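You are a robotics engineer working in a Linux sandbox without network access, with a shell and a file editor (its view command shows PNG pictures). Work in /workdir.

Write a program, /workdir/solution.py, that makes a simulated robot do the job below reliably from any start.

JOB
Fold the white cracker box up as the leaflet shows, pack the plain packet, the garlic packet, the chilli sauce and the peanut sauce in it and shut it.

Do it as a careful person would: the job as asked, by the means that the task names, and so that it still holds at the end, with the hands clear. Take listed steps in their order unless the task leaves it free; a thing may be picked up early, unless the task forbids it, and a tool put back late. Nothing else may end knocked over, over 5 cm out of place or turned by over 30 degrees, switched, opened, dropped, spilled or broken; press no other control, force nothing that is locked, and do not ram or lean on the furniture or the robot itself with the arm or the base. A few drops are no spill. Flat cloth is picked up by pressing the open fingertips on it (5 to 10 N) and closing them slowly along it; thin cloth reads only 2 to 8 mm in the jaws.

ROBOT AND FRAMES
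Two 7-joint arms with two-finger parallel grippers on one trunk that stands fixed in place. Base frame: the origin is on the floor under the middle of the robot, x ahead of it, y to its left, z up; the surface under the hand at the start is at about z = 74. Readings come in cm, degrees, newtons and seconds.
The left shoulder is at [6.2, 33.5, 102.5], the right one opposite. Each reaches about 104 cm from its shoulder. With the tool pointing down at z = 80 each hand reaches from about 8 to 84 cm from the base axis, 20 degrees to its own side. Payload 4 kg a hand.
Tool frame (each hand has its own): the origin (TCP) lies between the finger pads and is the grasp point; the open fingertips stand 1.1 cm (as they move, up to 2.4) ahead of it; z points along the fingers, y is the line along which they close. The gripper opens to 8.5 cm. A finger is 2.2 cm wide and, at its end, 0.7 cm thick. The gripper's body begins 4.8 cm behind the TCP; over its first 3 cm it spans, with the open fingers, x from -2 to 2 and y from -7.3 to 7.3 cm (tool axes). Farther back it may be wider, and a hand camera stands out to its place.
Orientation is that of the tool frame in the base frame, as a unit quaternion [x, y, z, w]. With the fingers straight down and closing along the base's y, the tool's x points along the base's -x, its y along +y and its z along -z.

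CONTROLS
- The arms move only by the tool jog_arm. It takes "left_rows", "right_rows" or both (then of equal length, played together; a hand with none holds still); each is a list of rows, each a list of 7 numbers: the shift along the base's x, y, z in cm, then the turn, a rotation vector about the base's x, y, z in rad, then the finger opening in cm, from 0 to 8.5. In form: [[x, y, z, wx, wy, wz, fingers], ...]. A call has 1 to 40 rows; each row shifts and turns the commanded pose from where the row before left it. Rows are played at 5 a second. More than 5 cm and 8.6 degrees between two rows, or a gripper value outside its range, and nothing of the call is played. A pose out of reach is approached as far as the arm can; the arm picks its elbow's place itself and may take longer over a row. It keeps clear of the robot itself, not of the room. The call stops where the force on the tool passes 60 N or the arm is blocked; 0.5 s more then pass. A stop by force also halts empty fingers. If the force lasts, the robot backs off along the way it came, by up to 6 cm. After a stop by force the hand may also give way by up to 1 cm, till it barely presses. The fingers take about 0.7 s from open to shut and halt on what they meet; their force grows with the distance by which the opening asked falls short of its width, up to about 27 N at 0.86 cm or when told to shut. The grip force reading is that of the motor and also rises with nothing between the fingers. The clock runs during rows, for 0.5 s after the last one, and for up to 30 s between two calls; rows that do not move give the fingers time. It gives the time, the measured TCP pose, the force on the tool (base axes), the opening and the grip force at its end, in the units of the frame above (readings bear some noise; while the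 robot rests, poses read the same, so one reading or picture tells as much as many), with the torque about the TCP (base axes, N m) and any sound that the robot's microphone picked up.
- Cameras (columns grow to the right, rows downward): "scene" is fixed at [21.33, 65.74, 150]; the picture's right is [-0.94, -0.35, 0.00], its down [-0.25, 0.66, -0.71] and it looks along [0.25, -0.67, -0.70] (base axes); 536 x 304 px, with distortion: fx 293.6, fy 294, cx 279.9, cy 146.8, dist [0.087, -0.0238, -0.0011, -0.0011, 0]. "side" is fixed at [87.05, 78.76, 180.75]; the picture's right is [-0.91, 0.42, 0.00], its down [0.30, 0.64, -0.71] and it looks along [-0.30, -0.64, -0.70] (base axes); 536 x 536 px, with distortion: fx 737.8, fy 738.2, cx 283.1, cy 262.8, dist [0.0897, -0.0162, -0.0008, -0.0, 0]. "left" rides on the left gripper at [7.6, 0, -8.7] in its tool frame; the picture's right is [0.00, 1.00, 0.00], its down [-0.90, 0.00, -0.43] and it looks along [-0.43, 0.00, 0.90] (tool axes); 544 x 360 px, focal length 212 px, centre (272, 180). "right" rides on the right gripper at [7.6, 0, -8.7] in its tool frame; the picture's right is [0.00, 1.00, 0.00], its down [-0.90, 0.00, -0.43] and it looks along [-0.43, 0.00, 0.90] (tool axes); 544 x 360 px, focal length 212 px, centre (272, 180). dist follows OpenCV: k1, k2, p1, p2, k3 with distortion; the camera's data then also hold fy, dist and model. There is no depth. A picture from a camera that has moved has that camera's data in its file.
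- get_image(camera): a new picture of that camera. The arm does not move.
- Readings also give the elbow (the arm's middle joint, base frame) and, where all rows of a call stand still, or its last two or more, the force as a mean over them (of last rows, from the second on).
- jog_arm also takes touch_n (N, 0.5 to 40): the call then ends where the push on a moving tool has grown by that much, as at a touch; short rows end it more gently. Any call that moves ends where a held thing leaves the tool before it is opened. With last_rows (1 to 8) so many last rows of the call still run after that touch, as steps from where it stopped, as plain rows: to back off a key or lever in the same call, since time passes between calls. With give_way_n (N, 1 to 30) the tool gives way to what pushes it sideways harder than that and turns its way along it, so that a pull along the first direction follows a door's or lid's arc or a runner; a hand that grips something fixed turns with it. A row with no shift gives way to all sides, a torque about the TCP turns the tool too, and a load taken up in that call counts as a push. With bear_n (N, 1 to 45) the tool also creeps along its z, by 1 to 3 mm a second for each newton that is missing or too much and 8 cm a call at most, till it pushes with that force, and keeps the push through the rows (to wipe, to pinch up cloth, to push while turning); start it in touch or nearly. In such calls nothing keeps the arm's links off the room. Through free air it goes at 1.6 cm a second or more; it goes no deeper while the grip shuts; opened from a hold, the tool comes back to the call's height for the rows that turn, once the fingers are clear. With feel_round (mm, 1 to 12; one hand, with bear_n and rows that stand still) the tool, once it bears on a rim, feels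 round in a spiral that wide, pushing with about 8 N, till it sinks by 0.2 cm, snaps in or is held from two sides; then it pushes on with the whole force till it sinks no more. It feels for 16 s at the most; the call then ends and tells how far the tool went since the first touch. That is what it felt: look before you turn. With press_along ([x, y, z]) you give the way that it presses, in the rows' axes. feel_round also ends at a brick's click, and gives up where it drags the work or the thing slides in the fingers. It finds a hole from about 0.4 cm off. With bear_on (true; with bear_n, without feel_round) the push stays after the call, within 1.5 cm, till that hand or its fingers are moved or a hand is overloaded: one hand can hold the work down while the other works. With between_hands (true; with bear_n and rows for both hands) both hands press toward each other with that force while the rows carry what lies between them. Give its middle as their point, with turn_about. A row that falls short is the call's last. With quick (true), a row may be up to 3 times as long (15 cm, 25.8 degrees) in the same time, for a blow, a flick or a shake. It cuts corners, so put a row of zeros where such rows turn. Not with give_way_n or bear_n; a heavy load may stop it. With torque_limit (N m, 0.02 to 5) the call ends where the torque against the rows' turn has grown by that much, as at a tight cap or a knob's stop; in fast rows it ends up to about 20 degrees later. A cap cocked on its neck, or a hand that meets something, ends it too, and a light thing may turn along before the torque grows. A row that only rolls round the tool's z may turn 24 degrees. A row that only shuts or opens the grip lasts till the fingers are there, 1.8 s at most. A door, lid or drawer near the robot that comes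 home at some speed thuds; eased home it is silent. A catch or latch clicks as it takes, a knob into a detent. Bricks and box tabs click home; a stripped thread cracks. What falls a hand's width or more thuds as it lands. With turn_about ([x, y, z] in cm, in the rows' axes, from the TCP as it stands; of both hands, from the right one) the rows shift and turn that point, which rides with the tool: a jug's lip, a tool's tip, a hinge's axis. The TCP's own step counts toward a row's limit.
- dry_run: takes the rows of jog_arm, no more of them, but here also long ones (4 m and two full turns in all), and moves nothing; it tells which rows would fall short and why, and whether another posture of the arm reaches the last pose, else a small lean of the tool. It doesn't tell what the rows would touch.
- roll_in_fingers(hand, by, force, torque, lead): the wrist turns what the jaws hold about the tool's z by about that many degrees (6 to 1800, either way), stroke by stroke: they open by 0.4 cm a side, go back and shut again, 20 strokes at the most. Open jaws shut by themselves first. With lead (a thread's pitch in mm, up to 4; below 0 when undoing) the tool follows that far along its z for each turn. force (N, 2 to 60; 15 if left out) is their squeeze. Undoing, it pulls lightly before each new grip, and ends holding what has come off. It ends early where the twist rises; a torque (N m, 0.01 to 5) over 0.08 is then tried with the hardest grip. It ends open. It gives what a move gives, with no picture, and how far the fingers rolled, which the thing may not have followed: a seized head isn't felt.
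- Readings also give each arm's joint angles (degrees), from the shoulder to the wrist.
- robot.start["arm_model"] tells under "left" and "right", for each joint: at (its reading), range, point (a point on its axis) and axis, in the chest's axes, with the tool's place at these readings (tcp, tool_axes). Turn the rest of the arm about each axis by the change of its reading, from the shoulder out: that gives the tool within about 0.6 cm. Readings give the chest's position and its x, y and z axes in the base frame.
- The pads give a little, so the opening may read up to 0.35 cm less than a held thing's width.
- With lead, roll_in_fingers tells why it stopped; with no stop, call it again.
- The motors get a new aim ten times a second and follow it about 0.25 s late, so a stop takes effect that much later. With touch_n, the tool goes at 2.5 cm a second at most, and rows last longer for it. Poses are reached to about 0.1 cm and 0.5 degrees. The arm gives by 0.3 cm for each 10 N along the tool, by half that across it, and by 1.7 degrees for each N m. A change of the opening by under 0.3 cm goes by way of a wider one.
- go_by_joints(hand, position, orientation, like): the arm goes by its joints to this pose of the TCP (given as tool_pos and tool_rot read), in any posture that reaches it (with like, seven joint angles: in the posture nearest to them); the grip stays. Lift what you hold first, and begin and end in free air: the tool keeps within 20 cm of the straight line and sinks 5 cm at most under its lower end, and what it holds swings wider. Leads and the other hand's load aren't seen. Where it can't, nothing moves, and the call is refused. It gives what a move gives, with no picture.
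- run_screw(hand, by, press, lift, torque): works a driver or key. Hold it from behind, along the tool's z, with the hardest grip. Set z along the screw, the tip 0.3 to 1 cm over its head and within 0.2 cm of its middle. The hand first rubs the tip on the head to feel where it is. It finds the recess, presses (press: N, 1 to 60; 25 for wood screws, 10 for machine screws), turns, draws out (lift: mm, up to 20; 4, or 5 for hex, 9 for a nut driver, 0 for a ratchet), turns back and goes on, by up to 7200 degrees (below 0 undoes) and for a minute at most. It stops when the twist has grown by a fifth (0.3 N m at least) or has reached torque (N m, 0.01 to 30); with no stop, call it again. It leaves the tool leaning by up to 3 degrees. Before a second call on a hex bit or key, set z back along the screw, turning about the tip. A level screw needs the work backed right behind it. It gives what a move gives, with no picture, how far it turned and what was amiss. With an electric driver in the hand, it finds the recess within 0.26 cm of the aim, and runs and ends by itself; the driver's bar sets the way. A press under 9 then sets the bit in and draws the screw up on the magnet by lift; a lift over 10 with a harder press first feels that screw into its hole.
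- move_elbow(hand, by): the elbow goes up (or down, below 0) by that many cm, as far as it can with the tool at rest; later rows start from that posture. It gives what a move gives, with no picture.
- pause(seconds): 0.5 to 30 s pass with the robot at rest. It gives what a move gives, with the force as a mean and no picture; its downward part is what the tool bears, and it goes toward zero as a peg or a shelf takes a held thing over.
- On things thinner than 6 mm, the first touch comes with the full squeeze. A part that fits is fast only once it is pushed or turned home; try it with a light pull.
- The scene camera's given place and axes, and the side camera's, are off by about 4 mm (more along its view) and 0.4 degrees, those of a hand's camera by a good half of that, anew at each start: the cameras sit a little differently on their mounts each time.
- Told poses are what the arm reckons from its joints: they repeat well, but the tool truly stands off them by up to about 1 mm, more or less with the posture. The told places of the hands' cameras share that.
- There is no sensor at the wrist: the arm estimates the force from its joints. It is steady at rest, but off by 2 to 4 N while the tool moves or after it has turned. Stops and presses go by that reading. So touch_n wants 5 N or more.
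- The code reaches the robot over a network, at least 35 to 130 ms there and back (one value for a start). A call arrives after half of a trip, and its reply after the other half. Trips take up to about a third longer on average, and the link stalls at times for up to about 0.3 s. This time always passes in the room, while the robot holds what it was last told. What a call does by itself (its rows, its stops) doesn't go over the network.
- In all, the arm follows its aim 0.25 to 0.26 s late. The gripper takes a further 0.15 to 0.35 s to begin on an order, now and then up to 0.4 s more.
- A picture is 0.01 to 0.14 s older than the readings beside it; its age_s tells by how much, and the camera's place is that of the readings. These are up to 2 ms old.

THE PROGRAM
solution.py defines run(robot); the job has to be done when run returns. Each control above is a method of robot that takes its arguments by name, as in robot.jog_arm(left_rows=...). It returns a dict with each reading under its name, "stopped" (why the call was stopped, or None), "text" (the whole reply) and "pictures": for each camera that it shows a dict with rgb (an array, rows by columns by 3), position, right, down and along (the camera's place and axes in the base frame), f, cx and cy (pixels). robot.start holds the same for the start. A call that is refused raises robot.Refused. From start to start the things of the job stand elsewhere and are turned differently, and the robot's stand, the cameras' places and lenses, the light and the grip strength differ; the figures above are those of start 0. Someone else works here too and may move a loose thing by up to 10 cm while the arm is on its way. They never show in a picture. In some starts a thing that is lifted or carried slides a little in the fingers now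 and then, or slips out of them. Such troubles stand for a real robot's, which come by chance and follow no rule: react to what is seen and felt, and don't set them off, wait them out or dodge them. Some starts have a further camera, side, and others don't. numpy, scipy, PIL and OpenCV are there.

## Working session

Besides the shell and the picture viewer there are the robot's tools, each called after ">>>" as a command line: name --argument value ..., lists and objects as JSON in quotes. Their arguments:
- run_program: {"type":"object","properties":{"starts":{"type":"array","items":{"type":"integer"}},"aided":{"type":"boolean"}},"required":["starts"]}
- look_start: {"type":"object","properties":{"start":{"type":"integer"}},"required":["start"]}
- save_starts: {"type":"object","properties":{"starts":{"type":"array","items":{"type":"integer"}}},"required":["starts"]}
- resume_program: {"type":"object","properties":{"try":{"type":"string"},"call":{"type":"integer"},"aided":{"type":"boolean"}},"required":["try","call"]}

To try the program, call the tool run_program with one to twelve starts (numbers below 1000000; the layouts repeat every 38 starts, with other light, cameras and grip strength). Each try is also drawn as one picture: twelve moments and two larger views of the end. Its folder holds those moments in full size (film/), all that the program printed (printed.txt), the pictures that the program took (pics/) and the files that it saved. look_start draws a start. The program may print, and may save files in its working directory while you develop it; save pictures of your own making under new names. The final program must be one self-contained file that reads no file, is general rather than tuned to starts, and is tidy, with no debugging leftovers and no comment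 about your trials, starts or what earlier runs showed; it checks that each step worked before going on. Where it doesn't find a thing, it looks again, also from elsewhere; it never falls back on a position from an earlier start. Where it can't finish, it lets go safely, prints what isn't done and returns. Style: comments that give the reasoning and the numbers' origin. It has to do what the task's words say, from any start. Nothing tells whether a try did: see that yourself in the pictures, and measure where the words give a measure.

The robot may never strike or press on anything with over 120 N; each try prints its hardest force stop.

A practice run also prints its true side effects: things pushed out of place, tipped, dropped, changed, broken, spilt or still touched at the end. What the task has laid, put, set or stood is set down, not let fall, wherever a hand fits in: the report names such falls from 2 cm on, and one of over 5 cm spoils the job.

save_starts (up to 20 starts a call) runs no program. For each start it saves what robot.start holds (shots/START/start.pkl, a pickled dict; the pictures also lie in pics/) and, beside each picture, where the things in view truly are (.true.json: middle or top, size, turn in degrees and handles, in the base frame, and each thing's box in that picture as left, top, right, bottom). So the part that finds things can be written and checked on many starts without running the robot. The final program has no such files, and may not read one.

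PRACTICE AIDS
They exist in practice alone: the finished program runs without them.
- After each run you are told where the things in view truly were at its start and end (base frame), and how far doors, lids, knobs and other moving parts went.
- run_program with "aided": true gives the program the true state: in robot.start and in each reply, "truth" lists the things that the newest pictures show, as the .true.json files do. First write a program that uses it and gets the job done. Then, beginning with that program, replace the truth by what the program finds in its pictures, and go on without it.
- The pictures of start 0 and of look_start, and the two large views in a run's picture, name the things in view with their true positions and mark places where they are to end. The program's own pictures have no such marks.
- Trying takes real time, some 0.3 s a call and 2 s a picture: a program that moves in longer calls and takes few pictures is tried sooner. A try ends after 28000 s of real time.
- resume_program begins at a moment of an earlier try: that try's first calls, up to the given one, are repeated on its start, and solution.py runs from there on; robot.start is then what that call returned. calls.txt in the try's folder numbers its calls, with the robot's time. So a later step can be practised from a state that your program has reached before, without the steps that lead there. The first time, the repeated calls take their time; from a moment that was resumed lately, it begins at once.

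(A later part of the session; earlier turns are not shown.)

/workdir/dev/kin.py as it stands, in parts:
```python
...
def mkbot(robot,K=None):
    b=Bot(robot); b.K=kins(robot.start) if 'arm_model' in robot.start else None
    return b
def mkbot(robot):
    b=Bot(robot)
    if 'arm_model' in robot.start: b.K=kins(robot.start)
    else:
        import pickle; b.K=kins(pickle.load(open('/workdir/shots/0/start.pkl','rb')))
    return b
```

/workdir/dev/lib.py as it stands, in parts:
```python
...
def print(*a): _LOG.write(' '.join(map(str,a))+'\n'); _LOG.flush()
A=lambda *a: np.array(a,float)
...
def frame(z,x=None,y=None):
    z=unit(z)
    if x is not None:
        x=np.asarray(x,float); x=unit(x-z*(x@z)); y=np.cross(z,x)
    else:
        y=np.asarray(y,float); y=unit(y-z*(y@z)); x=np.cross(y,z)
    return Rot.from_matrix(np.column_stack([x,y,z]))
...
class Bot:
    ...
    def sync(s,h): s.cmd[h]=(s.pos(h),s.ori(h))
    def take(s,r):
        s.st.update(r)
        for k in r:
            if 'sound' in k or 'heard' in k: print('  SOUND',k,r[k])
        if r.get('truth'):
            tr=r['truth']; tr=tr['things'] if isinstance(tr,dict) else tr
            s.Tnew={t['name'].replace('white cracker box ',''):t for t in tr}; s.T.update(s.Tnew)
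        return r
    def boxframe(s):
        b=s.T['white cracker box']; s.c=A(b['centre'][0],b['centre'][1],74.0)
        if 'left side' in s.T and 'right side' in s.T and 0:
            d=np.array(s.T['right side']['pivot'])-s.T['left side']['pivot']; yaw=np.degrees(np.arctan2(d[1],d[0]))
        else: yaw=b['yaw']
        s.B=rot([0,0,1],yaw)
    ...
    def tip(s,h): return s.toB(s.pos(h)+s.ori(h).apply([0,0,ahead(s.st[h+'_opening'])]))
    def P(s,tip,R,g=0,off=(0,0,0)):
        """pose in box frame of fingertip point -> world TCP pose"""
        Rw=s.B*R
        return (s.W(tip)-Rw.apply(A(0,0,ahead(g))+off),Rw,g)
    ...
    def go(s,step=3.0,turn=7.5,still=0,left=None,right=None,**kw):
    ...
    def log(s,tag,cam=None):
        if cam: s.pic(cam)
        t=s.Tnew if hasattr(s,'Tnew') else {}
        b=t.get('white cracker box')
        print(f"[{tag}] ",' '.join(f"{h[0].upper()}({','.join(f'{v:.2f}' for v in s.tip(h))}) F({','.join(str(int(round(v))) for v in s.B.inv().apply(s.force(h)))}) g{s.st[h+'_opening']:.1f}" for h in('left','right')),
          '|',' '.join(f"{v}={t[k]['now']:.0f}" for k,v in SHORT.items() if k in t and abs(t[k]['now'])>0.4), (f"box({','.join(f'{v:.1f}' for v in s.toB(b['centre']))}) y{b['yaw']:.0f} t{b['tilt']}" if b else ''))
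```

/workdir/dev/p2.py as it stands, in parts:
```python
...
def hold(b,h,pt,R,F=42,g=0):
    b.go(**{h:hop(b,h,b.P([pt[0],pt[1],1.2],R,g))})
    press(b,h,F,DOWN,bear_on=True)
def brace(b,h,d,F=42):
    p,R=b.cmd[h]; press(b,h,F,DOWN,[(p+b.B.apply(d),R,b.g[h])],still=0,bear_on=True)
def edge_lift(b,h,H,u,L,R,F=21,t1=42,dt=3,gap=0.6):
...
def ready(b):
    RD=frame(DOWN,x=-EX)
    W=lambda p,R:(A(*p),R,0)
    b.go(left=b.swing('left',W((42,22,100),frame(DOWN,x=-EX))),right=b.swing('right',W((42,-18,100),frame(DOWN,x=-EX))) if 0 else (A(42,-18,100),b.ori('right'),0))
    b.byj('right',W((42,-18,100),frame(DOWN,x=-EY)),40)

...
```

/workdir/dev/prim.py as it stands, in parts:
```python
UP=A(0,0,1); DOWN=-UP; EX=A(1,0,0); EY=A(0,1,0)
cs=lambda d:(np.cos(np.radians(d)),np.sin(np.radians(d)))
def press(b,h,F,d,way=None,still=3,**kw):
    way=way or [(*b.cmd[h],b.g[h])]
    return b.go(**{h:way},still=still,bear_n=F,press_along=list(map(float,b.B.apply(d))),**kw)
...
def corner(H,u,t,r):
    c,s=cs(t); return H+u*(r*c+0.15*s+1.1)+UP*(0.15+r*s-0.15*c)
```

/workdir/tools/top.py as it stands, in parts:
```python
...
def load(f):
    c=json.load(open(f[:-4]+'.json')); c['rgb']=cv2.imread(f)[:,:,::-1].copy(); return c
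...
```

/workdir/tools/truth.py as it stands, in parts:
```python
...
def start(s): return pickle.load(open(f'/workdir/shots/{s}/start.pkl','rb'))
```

```bash
cd /workdir; cat dev/prim.py; echo ------; cat dev/p2.py; echo ------; cat dev/e03.py; echo -----; cat dev/e06.py; cat mk lg pv; ls runs; ls start0 start0/pics
```

```text
UP=A(0,0,1); DOWN=-UP; EX=A(1,0,0); EY=A(0,1,0)
cs=lambda d:(np.cos(np.radians(d)),np.sin(np.radians(d)))
def press(b,h,F,d,way=None,still=3,**kw):
    way=way or [(*b.cmd[h],b.g[h])]
    return b.go(**{h:way},still=still,bear_n=F,press_along=list(map(float,b.B.apply(d))),**kw)
def hop(b,h,pose,z=9):
    """up, across, down"""
    p,R=b.cmd[h]; top=b.c[2]+z+2.4
    if np.linalg.norm(p[:2]-pose[0][:2])<0.3 and (R*pose[1].inv()).magnitude()<0.05: return [pose]
    up=(A(p[0],p[1],max(p[2],top)),R,b.g[h]); b.cmd[h]=up[:2]
    w=b.swing(h,(A(*pose[0][:2],max(top,pose[0][2])),pose[1],pose[2])); b.cmd[h]=(p,R)
    return [up]+w+[pose]
def hold(b,h,pt,R,F=35,g=8.5):
    b.go(**{h:hop(b,h,b.P([pt[0],pt[1],1.3],R,g))})
    press(b,h,F,DOWN,bear_on=True)
def lift(b,h,H,u,L,R,F,t0,t1,dt=3,gap=0.6,log=False):
    """friction lift with the narrow side of closed pads"""
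    start=H+u*(L+gap+1.1)
    b.go(**{h:hop(b,h,b.P(start+UP*0.5,R),z=b.tip(h)[2]+0.5 if t0 else 9)})
    b.shift(h,[0,0,-1.0],touch_n=6,step=0.2); b.log('down')
    press(b,h,F,-u,still=2); b.log('bear')
    p0=b.tip(h); c0,s0=cs(t0)
    def arc(t): c,s=cs(t); return b.P(p0+u*L*(c-c0)+UP*L*(s-s0),R)
    ts=np.arange(t0+dt,t1+0.1,dt)
    for part in (np.array_split(ts,log) if log else [ts]):
        press(b,h,F,-u,[arc(t) for t in part],still=0); b.log(f'arc {part[-1]}')
def corner(H,u,t,r):
    c,s=cs(t); return H+u*(r*c+0.15*s+1.1)+UP*(0.15+r*s-0.15*c)
------
def free(b,h,d):
    """leave a contact: the command is ahead of the hand by its spring"""
    b.sync(h); p,R=b.cmd[h]; b.go(**{h:(p+b.B.apply(d),R,b.g[h])}); b.sync(h)
def hold(b,h,pt,R,F=42,g=0):
    b.go(**{h:hop(b,h,b.P([pt[0],pt[1],1.2],R,g))})
    press(b,h,F,DOWN,bear_on=True)
def brace(b,h,d,F=42):
    p,R=b.cmd[h]; press(b,h,F,DOWN,[(p+b.B.apply(d),R,b.g[h])],still=0,bear_on=True)
def edge_lift(b,h,H,u,L,R,F=21,t1=42,dt=3,gap=0.6):
    start=H+u*(L+gap+1.1)
    b.go(**{h:hop(b,h,b.P(start+UP*0.6,R))}); b.sync(h)
    b.go(**{h:b.P(start-UP*0.05,R)},step=0.4); b.sync(h); b.log('down')
    press(b,h,F,-u,still=5); b.log('bear')
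    p0=b.tip(h)
    def arc(t): c,s=cs(t); return b.P(p0+u*L*(c-1)+UP*L*s,R)
    press(b,h,F,-u,[arc(t) for t in np.arange(dt,t1+0.1,dt)],still=0); b.log('lifted')
    free(b,h,u*4.2+UP*1.0); b.log('free')
def overfold(b,h,H,u,L,R,t1,F,r=3.8,z0=0.6):
    def side(t): c,s=cs(t); return H+u*(L*c+0.15*s+1.1)+UP*np.interp(t,[40,88],[z0,r])
    first=side(0)+u*0.3
    p=b.tip(h)
    way=[b.P(A(first[0],first[1],p[2]),R),b.P(first,R)]
    way+=[b.P(side(t),R) for t in np.arange(25,91,9)]+[b.P(corner(H,u,t,r),R) for t in np.linspace(100,t1,int((t1-100)/10)+2)]
    b.go(**{h:way}); b.log('over')
    c,s=cs(t1); press(b,h,F,-u*s+UP*c,still=5); b.log('pressed')
    q=b.tip(h)
    b.go(**{h:[b.P(q+UP*2.5+u*0.8,R),b.P(q+UP*4.5+u*2.5,R),b.P(H+u*2.0+UP*7,R)]}); b.sync(h); b.log('off')
def ear(b,h,sx,sy,R,t1,alpha=80,r=3.6,z=1.3):
    u=EX*sx; H=A(sx*(9.65+z/np.tan(np.radians(alpha))),sy*7.8,z)
    def at(t):
        c,s=cs(t); e=EY*sy*c-u*s; m=-EY*sy*s-u*c
        return H+r*e-(0.15+abs(m[0])*1.1+abs(m[1])*0.9)*m
    first=at(0)+u*2.0
    b.go(**{h:hop(b,h,b.P(first,R),z=7)+[b.P(at(t),R) for t in np.linspace(0,t1,10)]},still=1); b.log('ear')
    b.go(**{h:[b.P(at(t1)-u*1.5+UP*1,R),b.P(at(t1)-u*2+UP*6,R)]}); b.sync(h)
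def ready(b):
    RD=frame(DOWN,x=-EX)
    W=lambda p,R:(A(*p),R,0)
    b.go(left=b.swing('left',W((42,22,100),frame(DOWN,x=-EX))),right=b.swing('right',W((42,-18,100),frame(DOWN,x=-EX))) if 0 else (A(42,-18,100),b.ori('right'),0))
    b.byj('right',W((42,-18,100),frame(DOWN,x=-EY)),40)

def front(b,h):
    R=frame(DOWN,x=EY)
    edge_lift(b,h,A(0,-13.3,0),-EY,4.85,R)
def wedge(b,h):
    def pose(y,z,lean):
        c,s=cs(lean); R=frame([0,s,-c],x=EY)
        return b.P(A(0,y,z),R,0,A(1.1,0,0))
    b.go(**{h:[pose(-19,3,0),pose(-18.7,0.25,0)]}); b.sync(h)
    b.go(**{h:[pose(-16.8,0.4,3),pose(-15.4,1.2,18)]},step=0.7,turn=4); b.log('under')
    for ts in ((15,22,30,38,46,54,62,70,80,90,98),):
        rr=lambda t:np.interp(t,[10,40,60],[7.2,7.2,7.8])
        b.go(**{h:[pose(-8.15-rr(t)*cs(t)[0],0.15+rr(t)*cs(t)[1],np.interp(t,[15,40,90],[20,20,0])) for t in ts]}); b.log(f'wedge {ts[-1]}')
    b.go(**{h:[pose(-12,8.5,0),pose(-16,10,0)]}); b.log('off')
def roll(b,h):
    def pose(y,z,lean,g,back=0.0):
        c,s=cs(lean); R=frame([0,s,-c],x=EX)
        return b.P(A(0,y,z),R,g,A(0,-(g/2+back),0))
    b.go(**{h:b.swing(h,pose(-17,9,0,0,0.75))+[pose(-17,5.6,0,0,0.75)]}); b.sync(h); b.log('behind')
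    b.go(**{h:[pose(-8.15-7.8*cs(t)[0],0.15+7.8*cs(t)[1],0,0,0.75) for t in (45,55,65,75,85,95,102)]}); b.log('upright')
    b.go(**{h:[pose(y,z,0,0,0.75) for y,z in ((-5.5,7.6),(-4.5,7.0),(-3.8,6.3),(-3.5,5.7))]}); b.log('top')
    b.go(**{h:[pose(-4.0,5.8,0,g) for g in (1,2,3,4)]+[pose(-4.0,5.7,8,5.3),pose(-4.0,5.6,16,5.6),pose(-4.0,5.4,24,5.4),pose(-4.0,5.1,32,5.1)]},still=1); b.log('straddle'); b.pic(h)
    def pinch(t):
        r=np.interp(t,[40,90],[3.3,2.9]); c,s=cs(t)
        I=A(-7.3+r*c+0.15*s,4.9-r*s+0.15*c); d=I-A(-8.0,min(2.3,I[1]))
        return pose(*I,np.degrees(np.arctan2(d[1],d[0])),np.linalg.norm(d))
    for ts in ((8,16,24),(32,40,48),(56,64,72),(80,90)):
        b.go(**{h:[pinch(t) for t in ts]}); b.log(f'down {ts[-1]}')
        if ts[0]==32: b.pic(h)
    r=b.shift(h,[0,0,0],g=0,still=3); b.log('pinch'); print([l for l in r['text'].split('\n') if 'click' in l or 'sound' in l])
    r=b.shift(h,[0,0,0],g=3,still=3); b.log('open')
    b.shift(h,[0,0,7]); b.log('up','side'); b.pic(h)
------
def run(robot):
    b=mkbot(robot); b.boxframe(); ready(b)
    RR=frame([0,0.6,-1],x=[0,-1,0]); RL=frame([0,-0.5,-1],x=[0,1,0])
    hold(b,'right',(0,-3),RR); b.log('hold','side')
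    R=frame(DOWN,x=-EX)
    for sx in (1,-1):
        u=EX*sx; brace(b,'right',u*(0.7 if sx>0 else 1.4))
        edge_lift(b,'left',A(9.65*sx,0,0),u,4.85,R)
        overfold(b,'left',A(9.65*sx,4,0),u,4.85,R,165,25)
    brace(b,'right',EX*0.7)
    for sx in (-1,1):
        ear(b,'left',sx,1,R,162,88); b.log('ear off')
    free(b,'right',UP*4)
    b.go(left=b.swing('left',b.P([0,14,12],RL)),right=hop(b,'right',b.P([0,-14,12],frame(DOWN,x=EX)),z=12))
    hold(b,'left',(0,3.0),RL); b.log('hold','side')
    R=frame(DOWN,x=EX)
    for sx in (-1,1):
        ear(b,'right',sx,-1,R,150,88); b.log('ear off')
    brace(b,'left',-EY*0.7)
    front(b,'right'); wedge(b,'right'); roll(b,'right')
-----
def run(robot):
    b=mkbot(robot); b.boxframe(); h='right'
    roll(b,h)
#!/bin/bash
cd /workdir; cat dev/lib.py dev/kin.py "${@/#/dev/}" > solution.py; python3 -m py_compile solution.py
#!/bin/bash
cd /workdir; d=$(ls -d runs/* | tail -1); echo $d; date +%T; cat $d/log.txt | sed 's/ g0.0//g'
#!/usr/bin/env python3
import cv2,glob,numpy as np,sys
d=sorted(glob.glob('/workdir/runs/*'))[-1]; pat=sys.argv[1]; n=int(sys.argv[2])
f=sorted(glob.glob(f'{d}/pics/*{pat}*.png'))[-n:]; im=[cv2.imread(x) for x in f]
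H=max(i.shape[0] for i in im); W=max(i.shape[1] for i in im); im=[cv2.copyMakeBorder(i,0,H-i.shape[0],0,W-i.shape[1],0) for i in im]
if len(im)%2 and len(im)>1: im.append(im[0]*0)
cv2.imwrite('/workdir/view/a.png',np.vstack([np.hstack(im[i:i+2]) for i in range(0,len(im),2)])); print([x.split('/')[-1] for x in f])
002_start1
004_start0
005_start0
006_start0
007_start0
008_start0
009_start0
010_start0
011_start0
012_start0
013_start7
014_start0
015_start0
016_start7
017_start0
018_start0
019_start0
020_start7
021_start0
022_start0
023_start0
024_start0
025_start7
start0:
pics

start0/pics:
000_left.json
000_left.png
000_right.json
000_right.png
000_scene.json
000_scene.png
000_side.json
000_side.png
```

View /workdir/start0/pics/000_side.png

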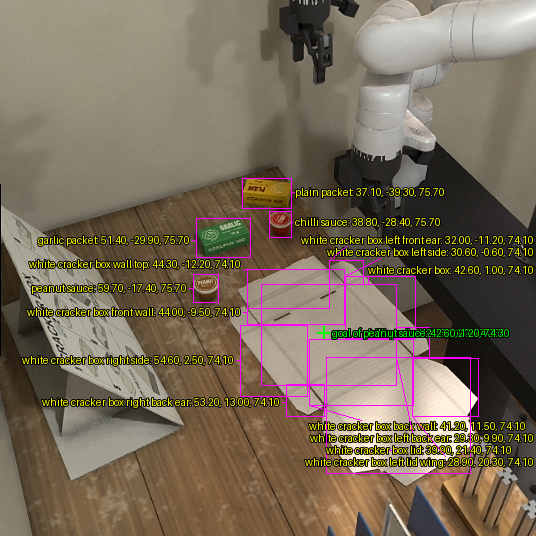

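```bash
cd /workdir; ls shots/0 shots/0/pics; cat shots/0/pics/000_side.true.json | python3 -m json.tool --compact | head -c 7000; echo; ls runs/025_start7 runs/025_start7/*/ | head -60; ls view
```

```text
shots/0:
pics
start.pkl

shots/0/pics:
000_left.json
000_left.png
000_left.true.json
000_right.json
000_right.png
000_right.true.json
000_scene.json
000_scene.png
000_scene.true.json
000_side.json
000_side.png
000_side.true.json
{"time_s":0.0,"things":[{"name":"white cracker box","centre":[42.6,1.0,74.1],"size":[19.3,16.3,0.3],"yaw":7.0,"tilt":0,"foot_top_z":[74.0,74.3],"box":[261,284,396,385]},{"name":"plain packet","centre":[37.1,-39.3,75.7],"size":[10.0,5.0,3.4],"yaw":-35.0,"tilt":0,"foot_top_z":[74.0,77.4],"box":[242,178,291,208]},{"name":"white cracker box inside","top":[42.6,1.2,74.3],"size":[16.6,12.6],"yaw":7.0},{"name":"garlic packet","centre":[51.4,-29.9,75.7],"size":[10.0,5.0,3.4],"yaw":180.0,"tilt":0,"foot_top_z":[74.0,77.4],"box":[196,218,250,257]},{"name":"chilli sauce","centre":[38.8,-28.4,75.7],"size":[4.8,4.8,3.4],"yaw":44.0,"tilt":0,"foot_top_z":[74.0,77.4],"box":[269,211,291,237]},{"name":"peanut sauce","centre":[59.7,-17.4,75.7],"size":[4.8,4.8,3.4],"yaw":169.0,"tilt":0,"foot_top_z":[74.0,77.4],"box":[193,274,218,302]},{"name":"white cracker box left side","centre":[30.6,-0.6,74.1],"moves":"turns","axis":[-0.13,0.99,0.0],"pivot":[33.0,-0.3,74.1],"now":-0.0,"shut_open":[90.0,0.0],"box":[345,276,415,338]},{"name":"white cracker box back wall","centre":[41.2,11.5,74.1],"moves":"turns","axis":[0.99,0.13,0.0],"pivot":[41.5,9.1,74.1],"now":-0.0,"shut_open":[90.0,0.0],"box":[309,339,413,405]},{"name":"white cracker box left back ear","centre":[29.3,9.9,74.1],"handles":[[30.0,12.0,74.1]],"moves":"turns","axis":[0.99,0.13,0.0],"pivot":[29.6,7.2,74.1],"now":0.0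,"shut_open":[90.0,0.0],"box":[396,327,429,357]},{"name":"white cracker box front wall","centre":[44.0,-9.5,74.1],"moves":"turns","axis":[-0.99,-0.13,0.0],"pivot":[43.6,-7.1,74.1],"now":-0.0,"shut_open":[90.0,0.0],"box":[247,269,344,324]},{"name":"white cracker box left front ear","centre":[32.0,-11.2,74.1],"handles":[[33.3,-13.4,74.1]],"moves":"turns","axis":[-0.99,-0.13,0.0],"pivot":[31.6,-8.3,74.1],"now":-0.0,"shut_open":[90.0,0.0],"box":[329,260,363,284]},{"name":"white cracker box wall top","centre":[44.3,-12.2,74.1],"moves":"turns","axis":[-0.99,-0.13,0.0],"pivot":[44.3,-11.9,74.1],"now":-0.0,"shut_open":[90.0,0.0],"box":[247,269,329,308]},{"name":"white cracker box right side","centre":[54.6,2.5,74.1],"moves":"turns","axis":[0.13,-0.99,0.0],"pivot":[52.2,2.2,74.1],"now":0.0,"shut_open":[90.0,0.0],"box":[240,325,307,396]},{"name":"white cracker box lid","centre":[39.9,21.4,74.1],"moves":"turns","axis":[0.99,0.13,0.0],"pivot":[40.9,13.8,74.1],"now":-0.0,"shut_open":[90.0,0.0],"box":[326,357,470,473]},{"name":"white cracker box right back ear","centre":[53.2,13.0,74.1],"handles":[[52.5,15.0,74.1]],"moves":"turns","axis":[0.99,0.13,0.0],"pivot":[53.6,10.3,74.1],"now":0.0,"shut_open":[90.0,0.0],"box":[286,384,324,416]},{"name":"white cracker box left lid wing","centre":[28.9,20.3,74.1],"handles":[[27.4,21.2,74.1]],"moves":"turns","axis":[-0.13,0.99,0.0],"pivot":[30.8,20.3,74.1],"now":0.0,"shut_open":[90.0,0.0],"box":[412,358,478,416]}]}

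runs/025_start7:
calls.txt
film
film.png
jog.txt
log.txt
pics
printed.txt
solution.py

runs/025_start7/film/:
00_0s.png
01_22s.png
02_34s.png
03_41s.png
04_53s.png
05_67s.png
06_83s.png
07_95s.png
08_108s.png
09_115s.png
10_129s.png
11_138s.png

runs/025_start7/pics/:
000_left.json
000_left.png
000_right.json
000_right.png
000_scene.json
000_scene.png
000_side.json
000_side.png
006_side.json
006_side.png
045_side.json
045_side.png
070_right.json
070_right.png
074_right.json
074_right.png
081_side.json
081_side.png
082_right.json
082_right.png
a.png
b.png
side0.png
side1.png
```

```bash
cd /workdir; ls pics runs/002_start1/pics runs/004_start0/pics | head -80; python3 - <<'E'
import pickle
s=pickle.load(open('shots/0/start.pkl','rb'))
print([k for k in s]); print(s['text'][:1500])
E
```

```text
pics:

runs/002_start1/pics:
000_left.json
000_left.png
000_right.json
000_right.png
000_scene.json
000_scene.png
000_side.json
000_side.png

runs/004_start0/pics:
000_left.json
000_left.png
000_right.json
000_right.png
000_scene.json
000_scene.png
000_side.json
000_side.png
002_left.json
002_left.png
004_left.json
004_left.png
007_left.json
007_left.png
009_left.json
009_left.png
011_left.json
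011_left.png
014_left.json
014_left.png
017_left.json
017_left.png
020_left.json
020_left.png
022_left.json
022_left.png
024_left.json
024_left.png
['stopped', 'text', 'time', 'left_tool_pos', 'left_tool_rot', 'left_wrist_force', 'left_torque', 'left_opening', 'left_grip_force', 'left_joint angles', 'left_elbow', 'right_tool_pos', 'right_tool_rot', 'right_wrist_force', 'right_torque', 'right_opening', 'right_grip_force', 'right_joint angles', 'right_elbow', 'chest position', 'chest axes', 'pictures', 'arm_model']
time: 0.0
left_tool_pos: [37.49, 3.41, 102.56]
left_tool_rot: [0.0, 1.0, -0.001, 0.0]
left_wrist_force: [0.0, 0.0, 0.0]
left_torque: [0.0, 0.0, 0.0]
left_opening: 8.52
left_grip_force: 0.2
left_joint angles: [24.7, 20.2, -25.9, 87.8, 9.0, 73.9, 128.3]
left_elbow: [19.2, 27.59, 142.08]
right_tool_pos: [29.54, -35.24, 107.22]
right_tool_rot: [-0.001, 1.0, 0.0, 0.0]
right_wrist_force: [0.0, 0.0, 0.0]
right_torque: [0.0, 0.0, 0.0]
right_opening: 8.52
right_grip_force: 0.1
right_joint angles: [-96.7, -28.1, -54.1, 109.3, -22.4, 88.3, -133.1]
right_elbow: [7.59, -12.8, 139.41]
chest position: [0.0, 0.0, 102.5]
chest axes: [[1.0, 0.0004, 0.0], [-0.0004, 1.0, 0.0], [0.0, 0.0, 1.0]]
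```

```bash
cd /workdir; python3 - <<'E'
import cv2,numpy as np,glob
f=sorted(glob.glob('runs/004_start0/pics/*_left.png'))[1:7]
im=[cv2.imread(x) for x in f]
cv2.imwrite('view/a.png',np.vstack([np.hstack(im[i:i+2]) for i in range(0,6,2)]))
E
```

```text
(no output)
```

View /workdir/view/a.png

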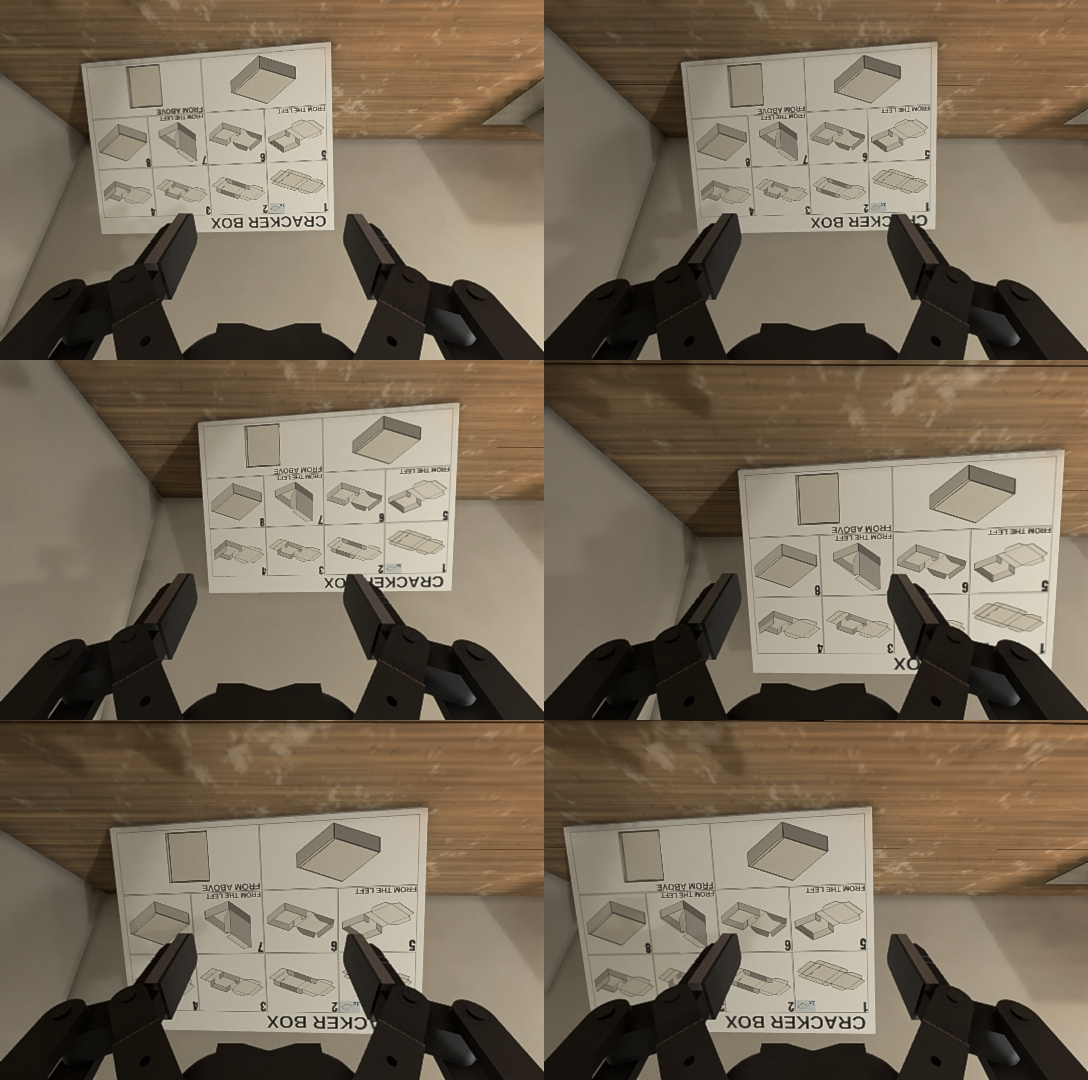

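```bash
cd /workdir; cat > dev/e07.py <<'E'
def run(robot):
    b=mkbot(robot); b.boxframe(); ready(b)
    RR=frame([0,0.6,-1],x=[0,-1,0]); RL=frame([0,-0.5,-1],x=[0,1,0])
    hold(b,'right',(0,-4),RR); b.log('hold','side')
    R=frame(DOWN,x=-EX); h='left'
    sx=1; u=EX*sx; brace(b,'right',u*0.7)
    edge_lift(b,h,A(9.65*sx,0,0),u,4.85,R)
    H=A(9.65*sx,4,0); L=4.85; r=3.8
    def side(t): c,s=cs(t); return H+u*(L*c+0.15*s+1.1)+UP*np.interp(t,[40,88],[0.6,r])
    first=side(0)+u*0.3; p=b.tip(h)
    b.go(**{h:[b.P(A(first[0],first[1],p[2]),R),b.P(first,R)]+[b.P(side(t),R) for t in np.arange(25,91,9)]})
    def to(t1): b.go(**{h:[b.P(corner(H,u,t,r),R) for t in np.linspace(95,t1,int((t1-95)/12)+2)]})
    def back(t1): b.sync(h); b.go(**{h:[b.P(corner(H,u,t,r),R) for t in np.linspace(t1-10,95,4)]+[b.P(H+u*3.5+UP*r,R)]})
    def wait(t): b.take(robot.pause(seconds=t))
    to(135); b.log('135'); back(135); b.log('rest'); wait(15); b.log('rest+15')
    for i in range(2): to(135); b.log('135'); back(135); b.log('rest again')
    to(135); b.log('135'); wait(5); b.log('held5'); back(135); b.log('rest')
    to(135); b.log('135'); wait(20); b.log('held20'); back(135); b.log('rest'); wait(15); b.log('rest+15')
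    to(170); b.log('170'); press(b,h,35,DOWN,still=4); b.log('pressed'); back(170); b.log('rest')
    to(175); b.log('175'); press(b,h,44,DOWN,still=4); b.log('pressed'); wait(10); b.log('held'); back(175); b.log('rest');  wait(15); b.log('rest+15','side')
E
./mk prim.py p2.py e07.py
```

```text
(no output)
```

>>> run_program --starts '[0]' --aided true

```text
start 0: the program ran to its end; ended at 157 s after 37 calls; force stops 1, the hardest at 60 N; side effects: order box is still touched; picture: runs/026_start0/film.png
truly, at the start (base frame, cm): white cracker box middle [42.6, 1.0, 74.1], turned 7.0 degrees; plain packet middle [37.1, -39.3, 75.7], turned -35.0 degrees; white cracker box inside top [42.6, 1.2, 74.3], turned 7.0 degrees; garlic packet middle [51.4, -29.9, 75.7], turned 180.0 degrees; chilli sauce middle [38.8, -28.4, 75.7], turned 44.0 degrees; peanut sauce middle [59.7, -17.4, 75.7], turned 169.0 degrees; white cracker box left side middle [30.6, -0.6, 74.1], turned to -0.0 degrees (shut 90.0, open 0.0); white cracker box back wall middle [41.2, 11.5, 74.1], turned to -0.0 degrees (shut 90.0, open 0.0); white cracker box left back ear middle [29.3, 9.9, 74.1], turned to 0.0 degrees (shut 90.0, open 0.0); white cracker box front wall middle [44.0, -9.5, 74.1], turned to -0.0 degrees (shut 90.0, open 0.0); white cracker box left front ear middle [32.0, -11.2, 74.1], turned to -0.0 degrees (shut 90.0, open 0.0); white cracker box wall top middle [44.3, -12.2, 74.1], turned to -0.0 degrees (shut 90.0, open 0.0); white cracker box right side middle [54.6, 2.5, 74.1], turned to 0.0 degrees (shut 90.0, open 0.0); white cracker box lid middle [39.9, 21.4, 74.1], turned to -0.0 degrees (shut 90.0, open 0.0); white cracker box right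 back ear middle [53.2, 13.0, 74.1], turned to 0.0 degrees (shut 90.0, open 0.0); white cracker box left lid wing middle [28.9, 20.3, 74.1], turned to 0.0 degrees (shut 90.0, open 0.0)
truly, at the end (base frame, cm): white cracker box middle [39.5, 0.3, 74.1], turned 9.0 degrees; plain packet middle [37.1, -39.3, 75.7], turned -35.0 degrees; white cracker box inside top [39.5, 0.5, 74.3], turned 9.0 degrees; garlic packet middle [51.4, -29.9, 75.7], turned 180.0 degrees; chilli sauce middle [38.8, -28.4, 75.7], turned 44.0 degrees; peanut sauce middle [59.7, -17.4, 75.7], turned 169.0 degrees; white cracker box right side middle [51.4, 2.3, 74.1], turned to 0.0 degrees (shut 90.0, open 0.0); white cracker box front wall middle [41.2, -10.1, 74.2], turned to 0.1 degrees (shut 90.0, open 0.0); white cracker box right back ear middle [49.6, 12.7, 74.2], turned to 1.1 degrees (shut 90.0, open 0.0); white cracker box wall top middle [41.7, -12.8, 74.2], turned to -0.0 degrees (shut 90.0, open 0.0); white cracker box right front ear middle [53.1, -8.3, 74.2], turned to 0.1 degrees (shut 90.0, open 0.0); white cracker box inner wall middle [42.1, -15.5, 74.2], turned to -0.0 degrees (shut 90.0, open 0.0); white cracker box back wall middle [37.7, 10.8, 74.2], turned to 0.0 degrees (shut 90.0, open 0.0); white cracker box left side middle [27.6, -1.7, 74.2], turned to 0.0 degrees (shut 90.0, open 0.0); white cracker box left front ear middle [29.4, -12.3, 74.2], turned to 0.0 degrees (shut 90.0, open 0.0); white cracker box right lid wing middle [46.9, 22.8, 74.2], turned to 0.0 degrees (shut 90.0, open 0.0)
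truly, parts that move: white cracker box left side turns from 90 (shut) to 0 (open) degrees: -0 at the start, -0 to 0.1 on the way, 0 at the end; white cracker box back wall turns from 90 (shut) to 0 (open) degrees: -0 at the start, -0 to 0.2 on the way, 0 at the end; white cracker box left back ear turns from 90 (shut) to 0 (open) degrees: 0 at the start, 0 to 0 on the way, 0 at the end; white cracker box front wall turns from 90 (shut) to 0 (open) degrees: -0 at the start, -0 to 0.2 on the way, 0.1 at the end; white cracker box left front ear turns from 90 (shut) to 0 (open) degrees: -0 at the start, -0 to -0 on the way, 0 at the end; white cracker box wall top turns from 90 (shut) to 0 (open) degrees: -0 at the start, -0 to -0 on the way, -0 at the end; white cracker box right side turns from 90 (shut) to 0 (open) degrees: 0 at the start, 0 to 1.2 on the way, 0 at the end; white cracker box lid turns from 90 (shut) to 0 (open) degrees: -0 at the start, -0 to -0 on the way, -0 at the end
```

```bash
cd /workdir; ./lg
```

```text
runs/026_start0
02:06:45
byj right [  54.   16.   40.  100.  -11.   68. -101.] [52.8, 15.4, 38.9, 100.5, -10.4, 67.6, -101.0] None
[hold]  L(1.80,20.91,23.61) F(0,0,0) R(0.01,-3.98,0.83) F(-6,-6,39) |  box(0.0,0.0,0.1) y7 t0
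  stopped: stopped in row 1 (right hand): the force on the tool passed its limit at 60 N (the reading
[down]  L(15.93,-0.15,0.07) F(0,1,-1) R(0.27,-3.94,0.89) F(2,1,3) |  box(0.2,0.1,0.1) y8 t0
[bear]  L(13.24,0.02,0.15) F(4,1,-1) R(0.17,-3.91,0.89) F(1,2,3) |  box(-2.3,-0.1,0.1) y9 t0
[lifted]  L(4.35,-0.11,3.28) F(-1,1,-1) R(0.21,-3.95,0.87) F(2,1,4) | RS=1 box(-3.3,-0.3,0.1) y10 t0
[free]  L(8.58,-0.09,4.25) F(-1,0,-1) R(0.21,-3.95,0.87) F(1,1,4) | RS=1 box(-3.3,-0.3,0.1) y10 t0
[135]  L(8.11,3.99,3.01) F(0,0,0) R(0.22,-3.95,0.87) F(1,0,4) | RS=1 box(-3.3,-0.3,0.1) y10 t0
[rest]  L(13.20,4.07,3.78) F(-1,0,-1) R(0.22,-3.95,0.87) F(1,0,5) | RS=1 box(-3.3,-0.3,0.1) y10 t0
[rest+15]  L(13.17,4.07,3.80) F(-1,0,-1) R(0.23,-3.94,0.87) F(2,0,4) | RS=1 box(-3.3,-0.3,0.1) y10 t0
[135]  L(8.12,4.03,2.94) F(0,1,0) R(0.23,-3.94,0.87) F(2,0,4) | RS=1 box(-3.3,-0.3,0.1) y10 t0
[rest again]  L(13.19,4.03,3.77) F(1,1,-2) R(0.23,-3.93,0.87) F(1,0,4) | RS=1 box(-3.3,-0.3,0.1) y10 t0
[135]  L(8.31,4.03,2.96) F(1,0,0) R(0.24,-3.93,0.87) F(1,1,3) | RS=1 box(-3.3,-0.3,0.1) y10 t0
[rest again]  L(13.10,4.01,3.77) F(0,1,0) R(0.24,-3.93,0.88) F(1,0,4) | RS=1 box(-3.3,-0.3,0.1) y10 t0
[135]  L(8.12,4.04,2.93) F(1,1,-1) R(0.24,-3.93,0.87) F(1,1,4) | RS=1 box(-3.3,-0.3,0.1) y10 t0
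[held5]  L(8.14,4.04,2.95) F(1,1,-2) R(0.24,-3.93,0.87) F(2,1,4) | RS=1 box(-3.3,-0.3,0.1) y10 t0
[rest]  L(13.07,3.90,3.74) F(0,1,-1) R(0.24,-3.93,0.87) F(2,0,4) | RS=1 box(-3.3,-0.3,0.1) y10 t0
[135]  L(8.11,3.95,2.87) F(0,2,-1) R(0.24,-3.93,0.87) F(2,1,3) | RS=1 box(-3.3,-0.3,0.1) y10 t0
[held20]  L(8.16,3.98,2.89) F(-1,1,-1) R(0.24,-3.93,0.87) F(2,1,3) | RS=1 box(-3.3,-0.3,0.1) y10 t0
[rest]  L(13.15,3.92,3.77) F(-1,0,-1) R(0.24,-3.93,0.87) F(2,1,4) | RS=1 box(-3.3,-0.3,0.1) y10 t0
[rest+15]  L(13.13,3.94,3.77) F(0,1,0) R(0.24,-3.92,0.87) F(2,1,4) | RS=1 box(-3.3,-0.3,0.1) y10 t0
[170]  L(7.01,3.90,0.93) F(0,1,0) R(0.24,-3.92,0.87) F(2,1,4) | RS=1 box(-3.3,-0.3,0.1) y10 t0
[pressed]  L(7.05,3.93,0.25) F(-8,9,35) R(0.23,-3.94,0.88) F(3,2,2) | RBE=1 box(-3.3,-0.3,0.1) y10 t0
  !short left 1.9 0.5 
[rest]  L(13.14,4.06,1.91) F(0,1,-1) R(0.19,-3.93,0.87) F(2,0,4) | RBE=1 box(-3.3,-0.3,0.1) y10 t0
[175]  L(6.95,3.97,0.68) F(1,1,0) R(0.19,-3.93,0.87) F(3,1,3) | RBE=1 box(-3.3,-0.3,0.1) y10 t0
[pressed]  L(6.96,3.99,0.24) F(-10,10,43) R(0.17,-3.94,0.88) F(4,1,3) | RBE=1 box(-3.3,-0.3,0.1) y10 t0
[held]  L(7.00,3.96,0.24) F(-10,10,42) R(0.16,-3.95,0.88) F(3,0,2) | RBE=1 box(-3.3,-0.3,0.1) y10 t0
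  !short left 2.3 0.5 
[rest]  L(13.12,3.97,1.52) F(0,1,-2) R(0.17,-3.93,0.87) F(1,0,4) | RBE=1 box(-3.2,-0.3,0.1) y9 t0
[rest+15]  L(13.13,4.00,1.49) F(0,1,-2) R(0.17,-3.93,0.87) F(2,0,3) | RBE=1 box(-3.2,-0.3,0.1) y9 t0
```

```bash
cd /workdir; ls -la dev; for d in runs/00[5-9]* runs/01[0-2]*; do echo == $d; awk '/^def run/,0' $d/solution.py | head -40; done | head -220
```

```text
total 56
drwxr-xr-x  2 agent agent 4096 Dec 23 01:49 .
drwxr-xr-x 10 agent agent 4096 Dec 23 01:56 ..
-rw-r--r--  1 agent agent 1858 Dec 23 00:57 e01.py
-rw-r--r--  1 agent agent  366 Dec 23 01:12 e02.py
-rw-r--r--  1 agent agent  869 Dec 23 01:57 e03.py
-rw-r--r--  1 agent agent 1127 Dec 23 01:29 e04.py
-rw-r--r--  1 agent agent 1295 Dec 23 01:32 e05.py
-rw-r--r--  1 agent agent   74 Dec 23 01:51 e06.py
-rw-r--r--  1 agent agent 1434 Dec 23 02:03 e07.py
-rw-r--r--  1 agent agent 2807 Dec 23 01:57 kin.py
-rw-r--r--  1 agent agent 5045 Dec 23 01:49 lib.py
-rw-r--r--  1 agent agent 4094 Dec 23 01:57 p2.py
-rw-r--r--  1 agent agent 1431 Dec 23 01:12 prim.py
== runs/005_start0
def run(robot):
    st=dict(robot.start)
    def go(h,p,R,g=8.5):
        p0=np.array(st[h+'_tool_pos']); R0=Rot.from_quat(st[h+'_tool_rot'])
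        d=np.array(p)-p0; w=(R*R0.inv()).as_rotvec()
        n=int(max(np.linalg.norm(d)/3,np.degrees(np.linalg.norm(w))/7))+1
        r=robot.jog_arm(**{h+'_rows':[list(d/n)+list(w/n)+[g]]*n})
        print(r[h+'_tool_pos'],r['stopped']); st.update(r)
    down=Rot.from_quat([0,1,0,0])
    def tilt(a): return Rot.from_euler('y',-a,degrees=True)*down
    go('left',[60,5,104],tilt(50))
    for x,z in ((79,102),(76,95.5)):
      for y in (5,-5,-15,-25)[::1 if z>100 else -1]:
        go('left',[x-(y+11)*0.087,y,z],tilt(50)); robot.get_image(camera='left')
== runs/006_start0
def run(robot):
    b=Bot(robot); b.boxframe(); b.log('start')
    RL=frame([0.3,-0.5,-1],x=[0,1,0])
    RR=frame([0,0,-1],x=[0,-1,0])
    b.go(left=b.P([-3,4,12],RL),right=b.P([17,-6,12],RR))
    b.go(left=b.P([-3,4,1.5],RL),right=b.P([15.8,-5,1.5],RR)); b.log('above')
    b.shift('left',[0,0,-2],touch_n=6,step=0.2); b.log('L touch')
    b.shift('left',[0,0,-0.3],still=3); b.log('L press')
    b.shift('left',[0,0,0],still=3); b.log('L again')
    b.shift('right',[0,0,-2],touch_n=6,step=0.2); b.log('R touch')
    b.shift('right',[0,0,0],still=3); b.log('R again')
    for i in range(4):
        b.shift('right',[0,0,0.05],still=3); b.log('R up')
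        if b.force('right')[2]<3: break
    for i in range(8):
        b.shift('right',[-0.15,0,0],still=3); b.log('R in')
        if b.B.inv().apply(b.force('right'))[0]>6: break
    b.log('pressed','side')
    p0=b.toB(b.cmd['right'][0]); L=4.85
    def arc(a0,a1):
        return [(b.W(p0+A(L*(np.cos(t)-1),0,L*np.sin(t))),b.cmd['right'][1],0) for t in np.radians(np.arange(a0+5,a1+1,5))]
    for a in (0,15,30,45):
        b.go(right=arc(a,a+15)); b.log(f'arc{a+15}','side')
    print(b.st['text'])
    b.shift('right',[5,0,0]); b.log('released','side')
== runs/007_start0
def run(robot):
    b=Bot(robot); b.boxframe(); b.log('start')
    RL=frame([0.3,-0.5,-1],x=[0,1,0])
    RR=frame([0,0,-1],x=[0,-1,0])
    b.go(left=b.P([-3,4,12],RL),right=b.P([17,-4,12],RR))
    b.go(left=b.P([-3,4,1.5],RL),right=b.P([15.6,-2,1.0],RR)); b.log('above')
    b.shift('right',[0,0,-2],touch_n=6,step=0.2); b.log('R touch')
    b.shift('left',[0,0,0],still=5,bear_n=20,press_along=[0,0,-1],bear_on=True); b.log('L bear')
    b.shift('right',[0,0,0],still=5,bear_n=7,press_along=list(b.B.apply([-1,0,0]))); b.log('R bear','side')
    p0=b.toB(b.cmd['right'][0]); L=4.85
    def arc(a0,a1):
        return [(b.W(p0+A(L*(np.cos(t)-1),0,L*np.sin(t))),b.cmd['right'][1],0) for t in np.radians(np.arange(a0+3,a1+1,3))]
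    p0[0]-=0.1
    for a in (0,15,30,45):
        b.go(right=arc(a,a+15)); b.log(f'arc{a+15}')
    b.pic('side')
    b.shift('right',[5,0,0]); b.log('released','side')
    b.r.pause(seconds=5); b.log('later','side')
== runs/008_start0
def run(robot):
    b=Bot(robot); b.boxframe(); b.log('start')
    RL=frame([0.3,-0.5,-1],x=[0,1,0])
    RR=frame([0,0,-1],x=[0,-1,0])
    b.go(left=b.P([-3,4,12],RL),right=b.P([17,-4,12],RR))
    b.go(left=b.P([-3,4,1.5],RL),right=b.P([15.6,-2,1.0],RR)); b.log('above')
    b.shift('left',[0,0,0],still=5,bear_n=25,press_along=[0,0,-1],bear_on=True); b.log('L bear')
    for name,R,x0,F in (('yface',RR,15.6,6),('xface',frame([0,0,-1],x=[1,0,0]),16.1,6),('xface',frame([0,0,-1],x=[1,0,0]),16.1,11)):
        b.go(right=[b.P([x0,-2,2],R),b.P([x0,-2,0.5],R)])
        b.shift('right',[0,0,0],still=3,bear_n=4,press_along=[0,0,-1]); b.log(name+' down')
        b.shift('right',[0,0,0],still=5,bear_n=F,press_along=list(b.B.apply([-1,0,0]))); b.log(' bear','right')
        for i in range(6):
            b.shift('right',[0,0,0.1],step=0.05,still=2); b.log(' up')
        b.pic('right')
        b.shift('right',[1,0,0])
== runs/009_start0
def run(robot):
    b=Bot(robot); b.boxframe(); b.log('start')
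    RL=frame([0.4,-0.5,-1],x=[0,1,0])
    R=frame([0,0,-1],x=[1,0,0])
    b.go(left=b.P([-4,4,12],RL),right=b.P([17,-4,12],R))
    b.go(left=b.P([-4,4,1.5],RL),right=b.P([16.1,-2,0.6],R)); b.log('above')
    b.shift('left',[0,0,0],still=5,bear_n=25,press_along=[0,0,-1],bear_on=True); b.log('L bear')
    b.shift('right',[0,0,0],still=3,bear_n=6,press_along=[0,0,-1]); b.log(' down')
    b.shift('right',[0,0,0],still=5,bear_n=10,press_along=list(b.B.apply([-1,0,0]))); b.log(' bear')
    p0=b.toB(b.cmd['right'][0]); L=4.85
    def arc(a0,a1):
        return [(b.W(p0+A(L*(np.cos(t)-1),0,L*np.sin(t))),b.cmd['right'][1],0) for t in np.radians(np.arange(a0+3,a1+1,3))]
    for a in (0,15,30,45):
        b.go(right=arc(a,a+15)); b.log(f'arc{a+15}')
    b.sync('right')
    b.shift('right',[3,0,0],step=0.5); b.log('released','side')
    def corner(t,r): return b.P([9.65+1.1+0.15+r*np.cos(np.radians(t)),-2,0.1+r*np.sin(np.radians(t))],R)
    b.go(right=b.P([16.5,-2,0.4],R)); b.log('low')
    for top in (90,110,130,150,165,165):
        b.go(right=[b.P([14,-2,0.6],R),corner(90,3.6)]+[corner(t,3.6) for t in range(95,top+1,5)],step=0.7); b.log(f'fold {top}')
        b.go(right=[corner(t,3.6) for t in range(top,89,-5)]+[b.P([16.5,-2,2],R)],step=0.7); b.log('   released')
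        b.r.pause(seconds=10); b.log('   later','side')
== runs/010_start0
def run(robot):
    b=mkbot(robot); b.boxframe(); b.log('start')
    RL=frame([0.4,-0.5,-1],x=[0,1,0])
    R=frame([0,0,-1],x=[1,0,0])
    b.byj('right',b.P([5,-28,28],R))
    b.go(left=b.swing('left',b.P([-4,4,15],RL)),right=b.swing('right',b.P([17,-6,15],R)))
    print(b.st['text'])
    b.go(left=b.P([-4,4,1.5],RL),right=b.P([16.1,-2,0.6],R)); b.log('above')
    b.shift('left',[0,0,0],still=5,bear_n=25,press_along=[0,0,-1],bear_on=True); b.log('L bear')
    b.shift('right',[0,0,0],still=3,bear_n=6,press_along=[0,0,-1]); b.log(' down')
    b.shift('right',[0,0,0],still=5,bear_n=10,press_along=list(b.B.apply([-1,0,0]))); b.log(' bear')
    p0=b.toB(b.cmd['right'][0]); L=4.85
    def arc(a0,a1):
        return [(b.W(p0+A(L*(np.cos(t)-1),0,L*np.sin(t))),b.cmd['right'][1],0) for t in np.radians(np.arange(a0+3,a1+1,3))]
    for a in (0,15,30,45):
        b.go(right=arc(a,a+15)); b.log(f'arc{a+15}')
    b.sync('right')
    b.shift('right',[3,0,0],step=0.5); b.log('released','side')
    def corner(t,r): return b.P([9.65+1.1+0.15+r*np.cos(np.radians(t)),-2,0.1+r*np.sin(np.radians(t))],R)
    b.go(right=b.P([16.5,-2,0.4],R)); b.log('low')
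    for top in (90,110,130,150,165,165):
        b.go(right=[b.P([14,-2,0.6],R),corner(90,3.6)]+[corner(t,3.6) for t in range(95,top+1,5)],step=0.7); b.log(f'fold {top}')
        b.go(right=[corner(t,3.6) for t in range(top,89,-5)]+[b.P([16.5,-2,2],R)],step=0.7); b.log('   released')
        b.take(b.r.pause(seconds=10)); b.log('   later','side')
== runs/011_start0
def run(robot):
    b=mkbot(robot); b.boxframe()
    RL=frame([0.3,-0.6,-1],x=[1,0,0])
    R=frame([0,0,-1],x=[0,1,0]); G=7.0; Y=-4
    def pad(x,z,phi): return b.P([x,Y,z],rot([0,1,0],phi)*R,G,off=(0,G/2,0))
    b.byj('right',b.P([5,-28,28],R))
    b.go(left=b.swing('left',b.P([-1,6,15],RL)),right=b.swing('right',pad(16,15,3)))
    for i in range(3):
        b.shift('right',[0,-10,0]); b.shift('right',[5,5,0]); b.shift('right',[-5,5,0]); print(b.pos('right')-b.cmd['right'][0])
    b.shift('right',[0,0,0]); print(b.pos('right')-b.cmd['right'][0])
    b.shift('right',[0,0,0]); print(b.pos('right')-b.cmd['right'][0])
    b.go(left=b.P([-1,6,1.5],RL),right=pad(15.2,0.8,3)); b.log('above')
    b.shift('left',[0,0,0],still=5,bear_n=30,press_along=[0,0,-1],bear_on=True); b.log('L bear')
    b.shift('right',[0,0,0],still=5,bear_n=6,press_along=[0,0,-1]); b.log(' down')
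    inward=list(b.B.apply([-1,0,0]))
    b.shift('right',[0,0,0],still=6,bear_n=14,press_along=inward); b.log(' bear','right')
    def padpt(): return b.toB(b.pos('right')+b.ori('right').apply([0,G/2,ahead(G)]))
    p0=padpt(); print(p0); L=4.85
    def arc(a0,a1): return [pad(p0[0]+L*(np.cos(np.radians(t))-1),p0[2]+L*np.sin(np.radians(t)),min(25,3+t*3)) for t in np.arange(a0+1,a1+0.1,1)]
    for a in range(0,42,6):
        b.go(right=arc(a,a+6)); b.log(f'arc{a+6} {padpt()}')
    b.pic('side')
    b.sync('right')
    def corner(t,r): return pad(9.65+0.15+r*np.cos(np.radians(t)),0.1+r*np.sin(np.radians(t)),3)
    for top in (60,90,110,130):
        b.go(right=[pad(12.5,1.5,15)]+[corner(t,3.3) for t in range(60,min(top,130)+1,5)],step=0.7); b.log(f'fold {top}')
        b.go(right=[corner(t,3.3) for t in range(top,59,-5)]+[pad(13.5,0.5,15)],step=0.7); b.log('   released')
        b.take(b.r.pause(seconds=10)); b.log('   later','side')
== runs/012_start0
def run(robot):
    b=mkbot(robot); b.boxframe()
    RL=frame([0.3,-0.6,-1],x=[1,0,0])
    R=frame([0,0,-1],x=[0,1,0]); G=7.0; Y=-3
    def pad(x,z,phi): return b.P([x,Y,z],rot([0,1,0],phi)*R,G,off=(0,G/2,0))
    b.byj('right',b.P([5,-28,28],R))
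    b.go(left=b.swing('left',b.P([-1,6,15],RL)),right=b.swing('right',pad(16,15,3)))
    b.go(left=b.P([-1,6,1.5],RL),right=pad(15.2,0.8,3)); b.log('above')
    b.shift('left',[0,0,0],still=5,bear_n=30,press_along=[0,0,-1],bear_on=True); b.log('L bear')
    inward=list(b.B.apply([-1,0,0]))
    def padpt(): return b.toB(b.pos('right')+b.ori('right').apply([0,G/2,ahead(G)]))
    L=4.85
    for top,F,t0 in ((30,14,0),(60,8,4)):
        b.go(right=[pad(15.2,2,3),pad(15.2,0.5,3)])
        b.shift('right',[0,0,0],still=5,bear_n=6,press_along=[0,0,-1]); b.log(' down')
        b.shift('right',[0,0,0],still=6,bear_n=F,press_along=inward); b.log(' bear')
        p0=padpt(); print(p0)
        def arc(a0,a1): return [pad(p0[0]+L*(np.cos(np.radians(t))-1),p0[2]+L*(np.sin(np.radians(t))-np.sin(np.radians(t0))),min(25 if t0 else 3,3+(t-t0)*3)) for t in np.arange(a0+2,a1+0.1,2)]
        for a in range(t0,top,10):
            b.go(right=arc(a,a+10)); b.log(f'arc{a+10} {padpt()}')
        b.sync('right'); b.shift('right',[4,0,0]); b.log('off','side')
    G=0; R=frame([0,0,-1],x=[1,0,0])
    def corner(t,r): return b.P([9.65+1.1+0.15+r*np.cos(np.radians(t)),Y,0.1+r*np.sin(np.radians(t))],R)
    b.go(right=[b.P([17,Y,6],R),b.P([17,Y,0.4],R)])
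    for top in (90,90,110,130,150,165,165):
        b.go(right=[b.P([14,Y,0.6],R),corner(90,3.6)]+[corner(t,3.6) for t in range(95,top+1,5)],step=0.7,still=3); b.log(f'fold {top}')
        b.go(right=[corner(t,3.6) for t in range(top,89,-5)]+[b.P([16.5,Y,2],R)],step=0.7); b.log('   released')
        b.take(b.r.pause(seconds=10)); b.log('   later')
    b.pic('side')
```

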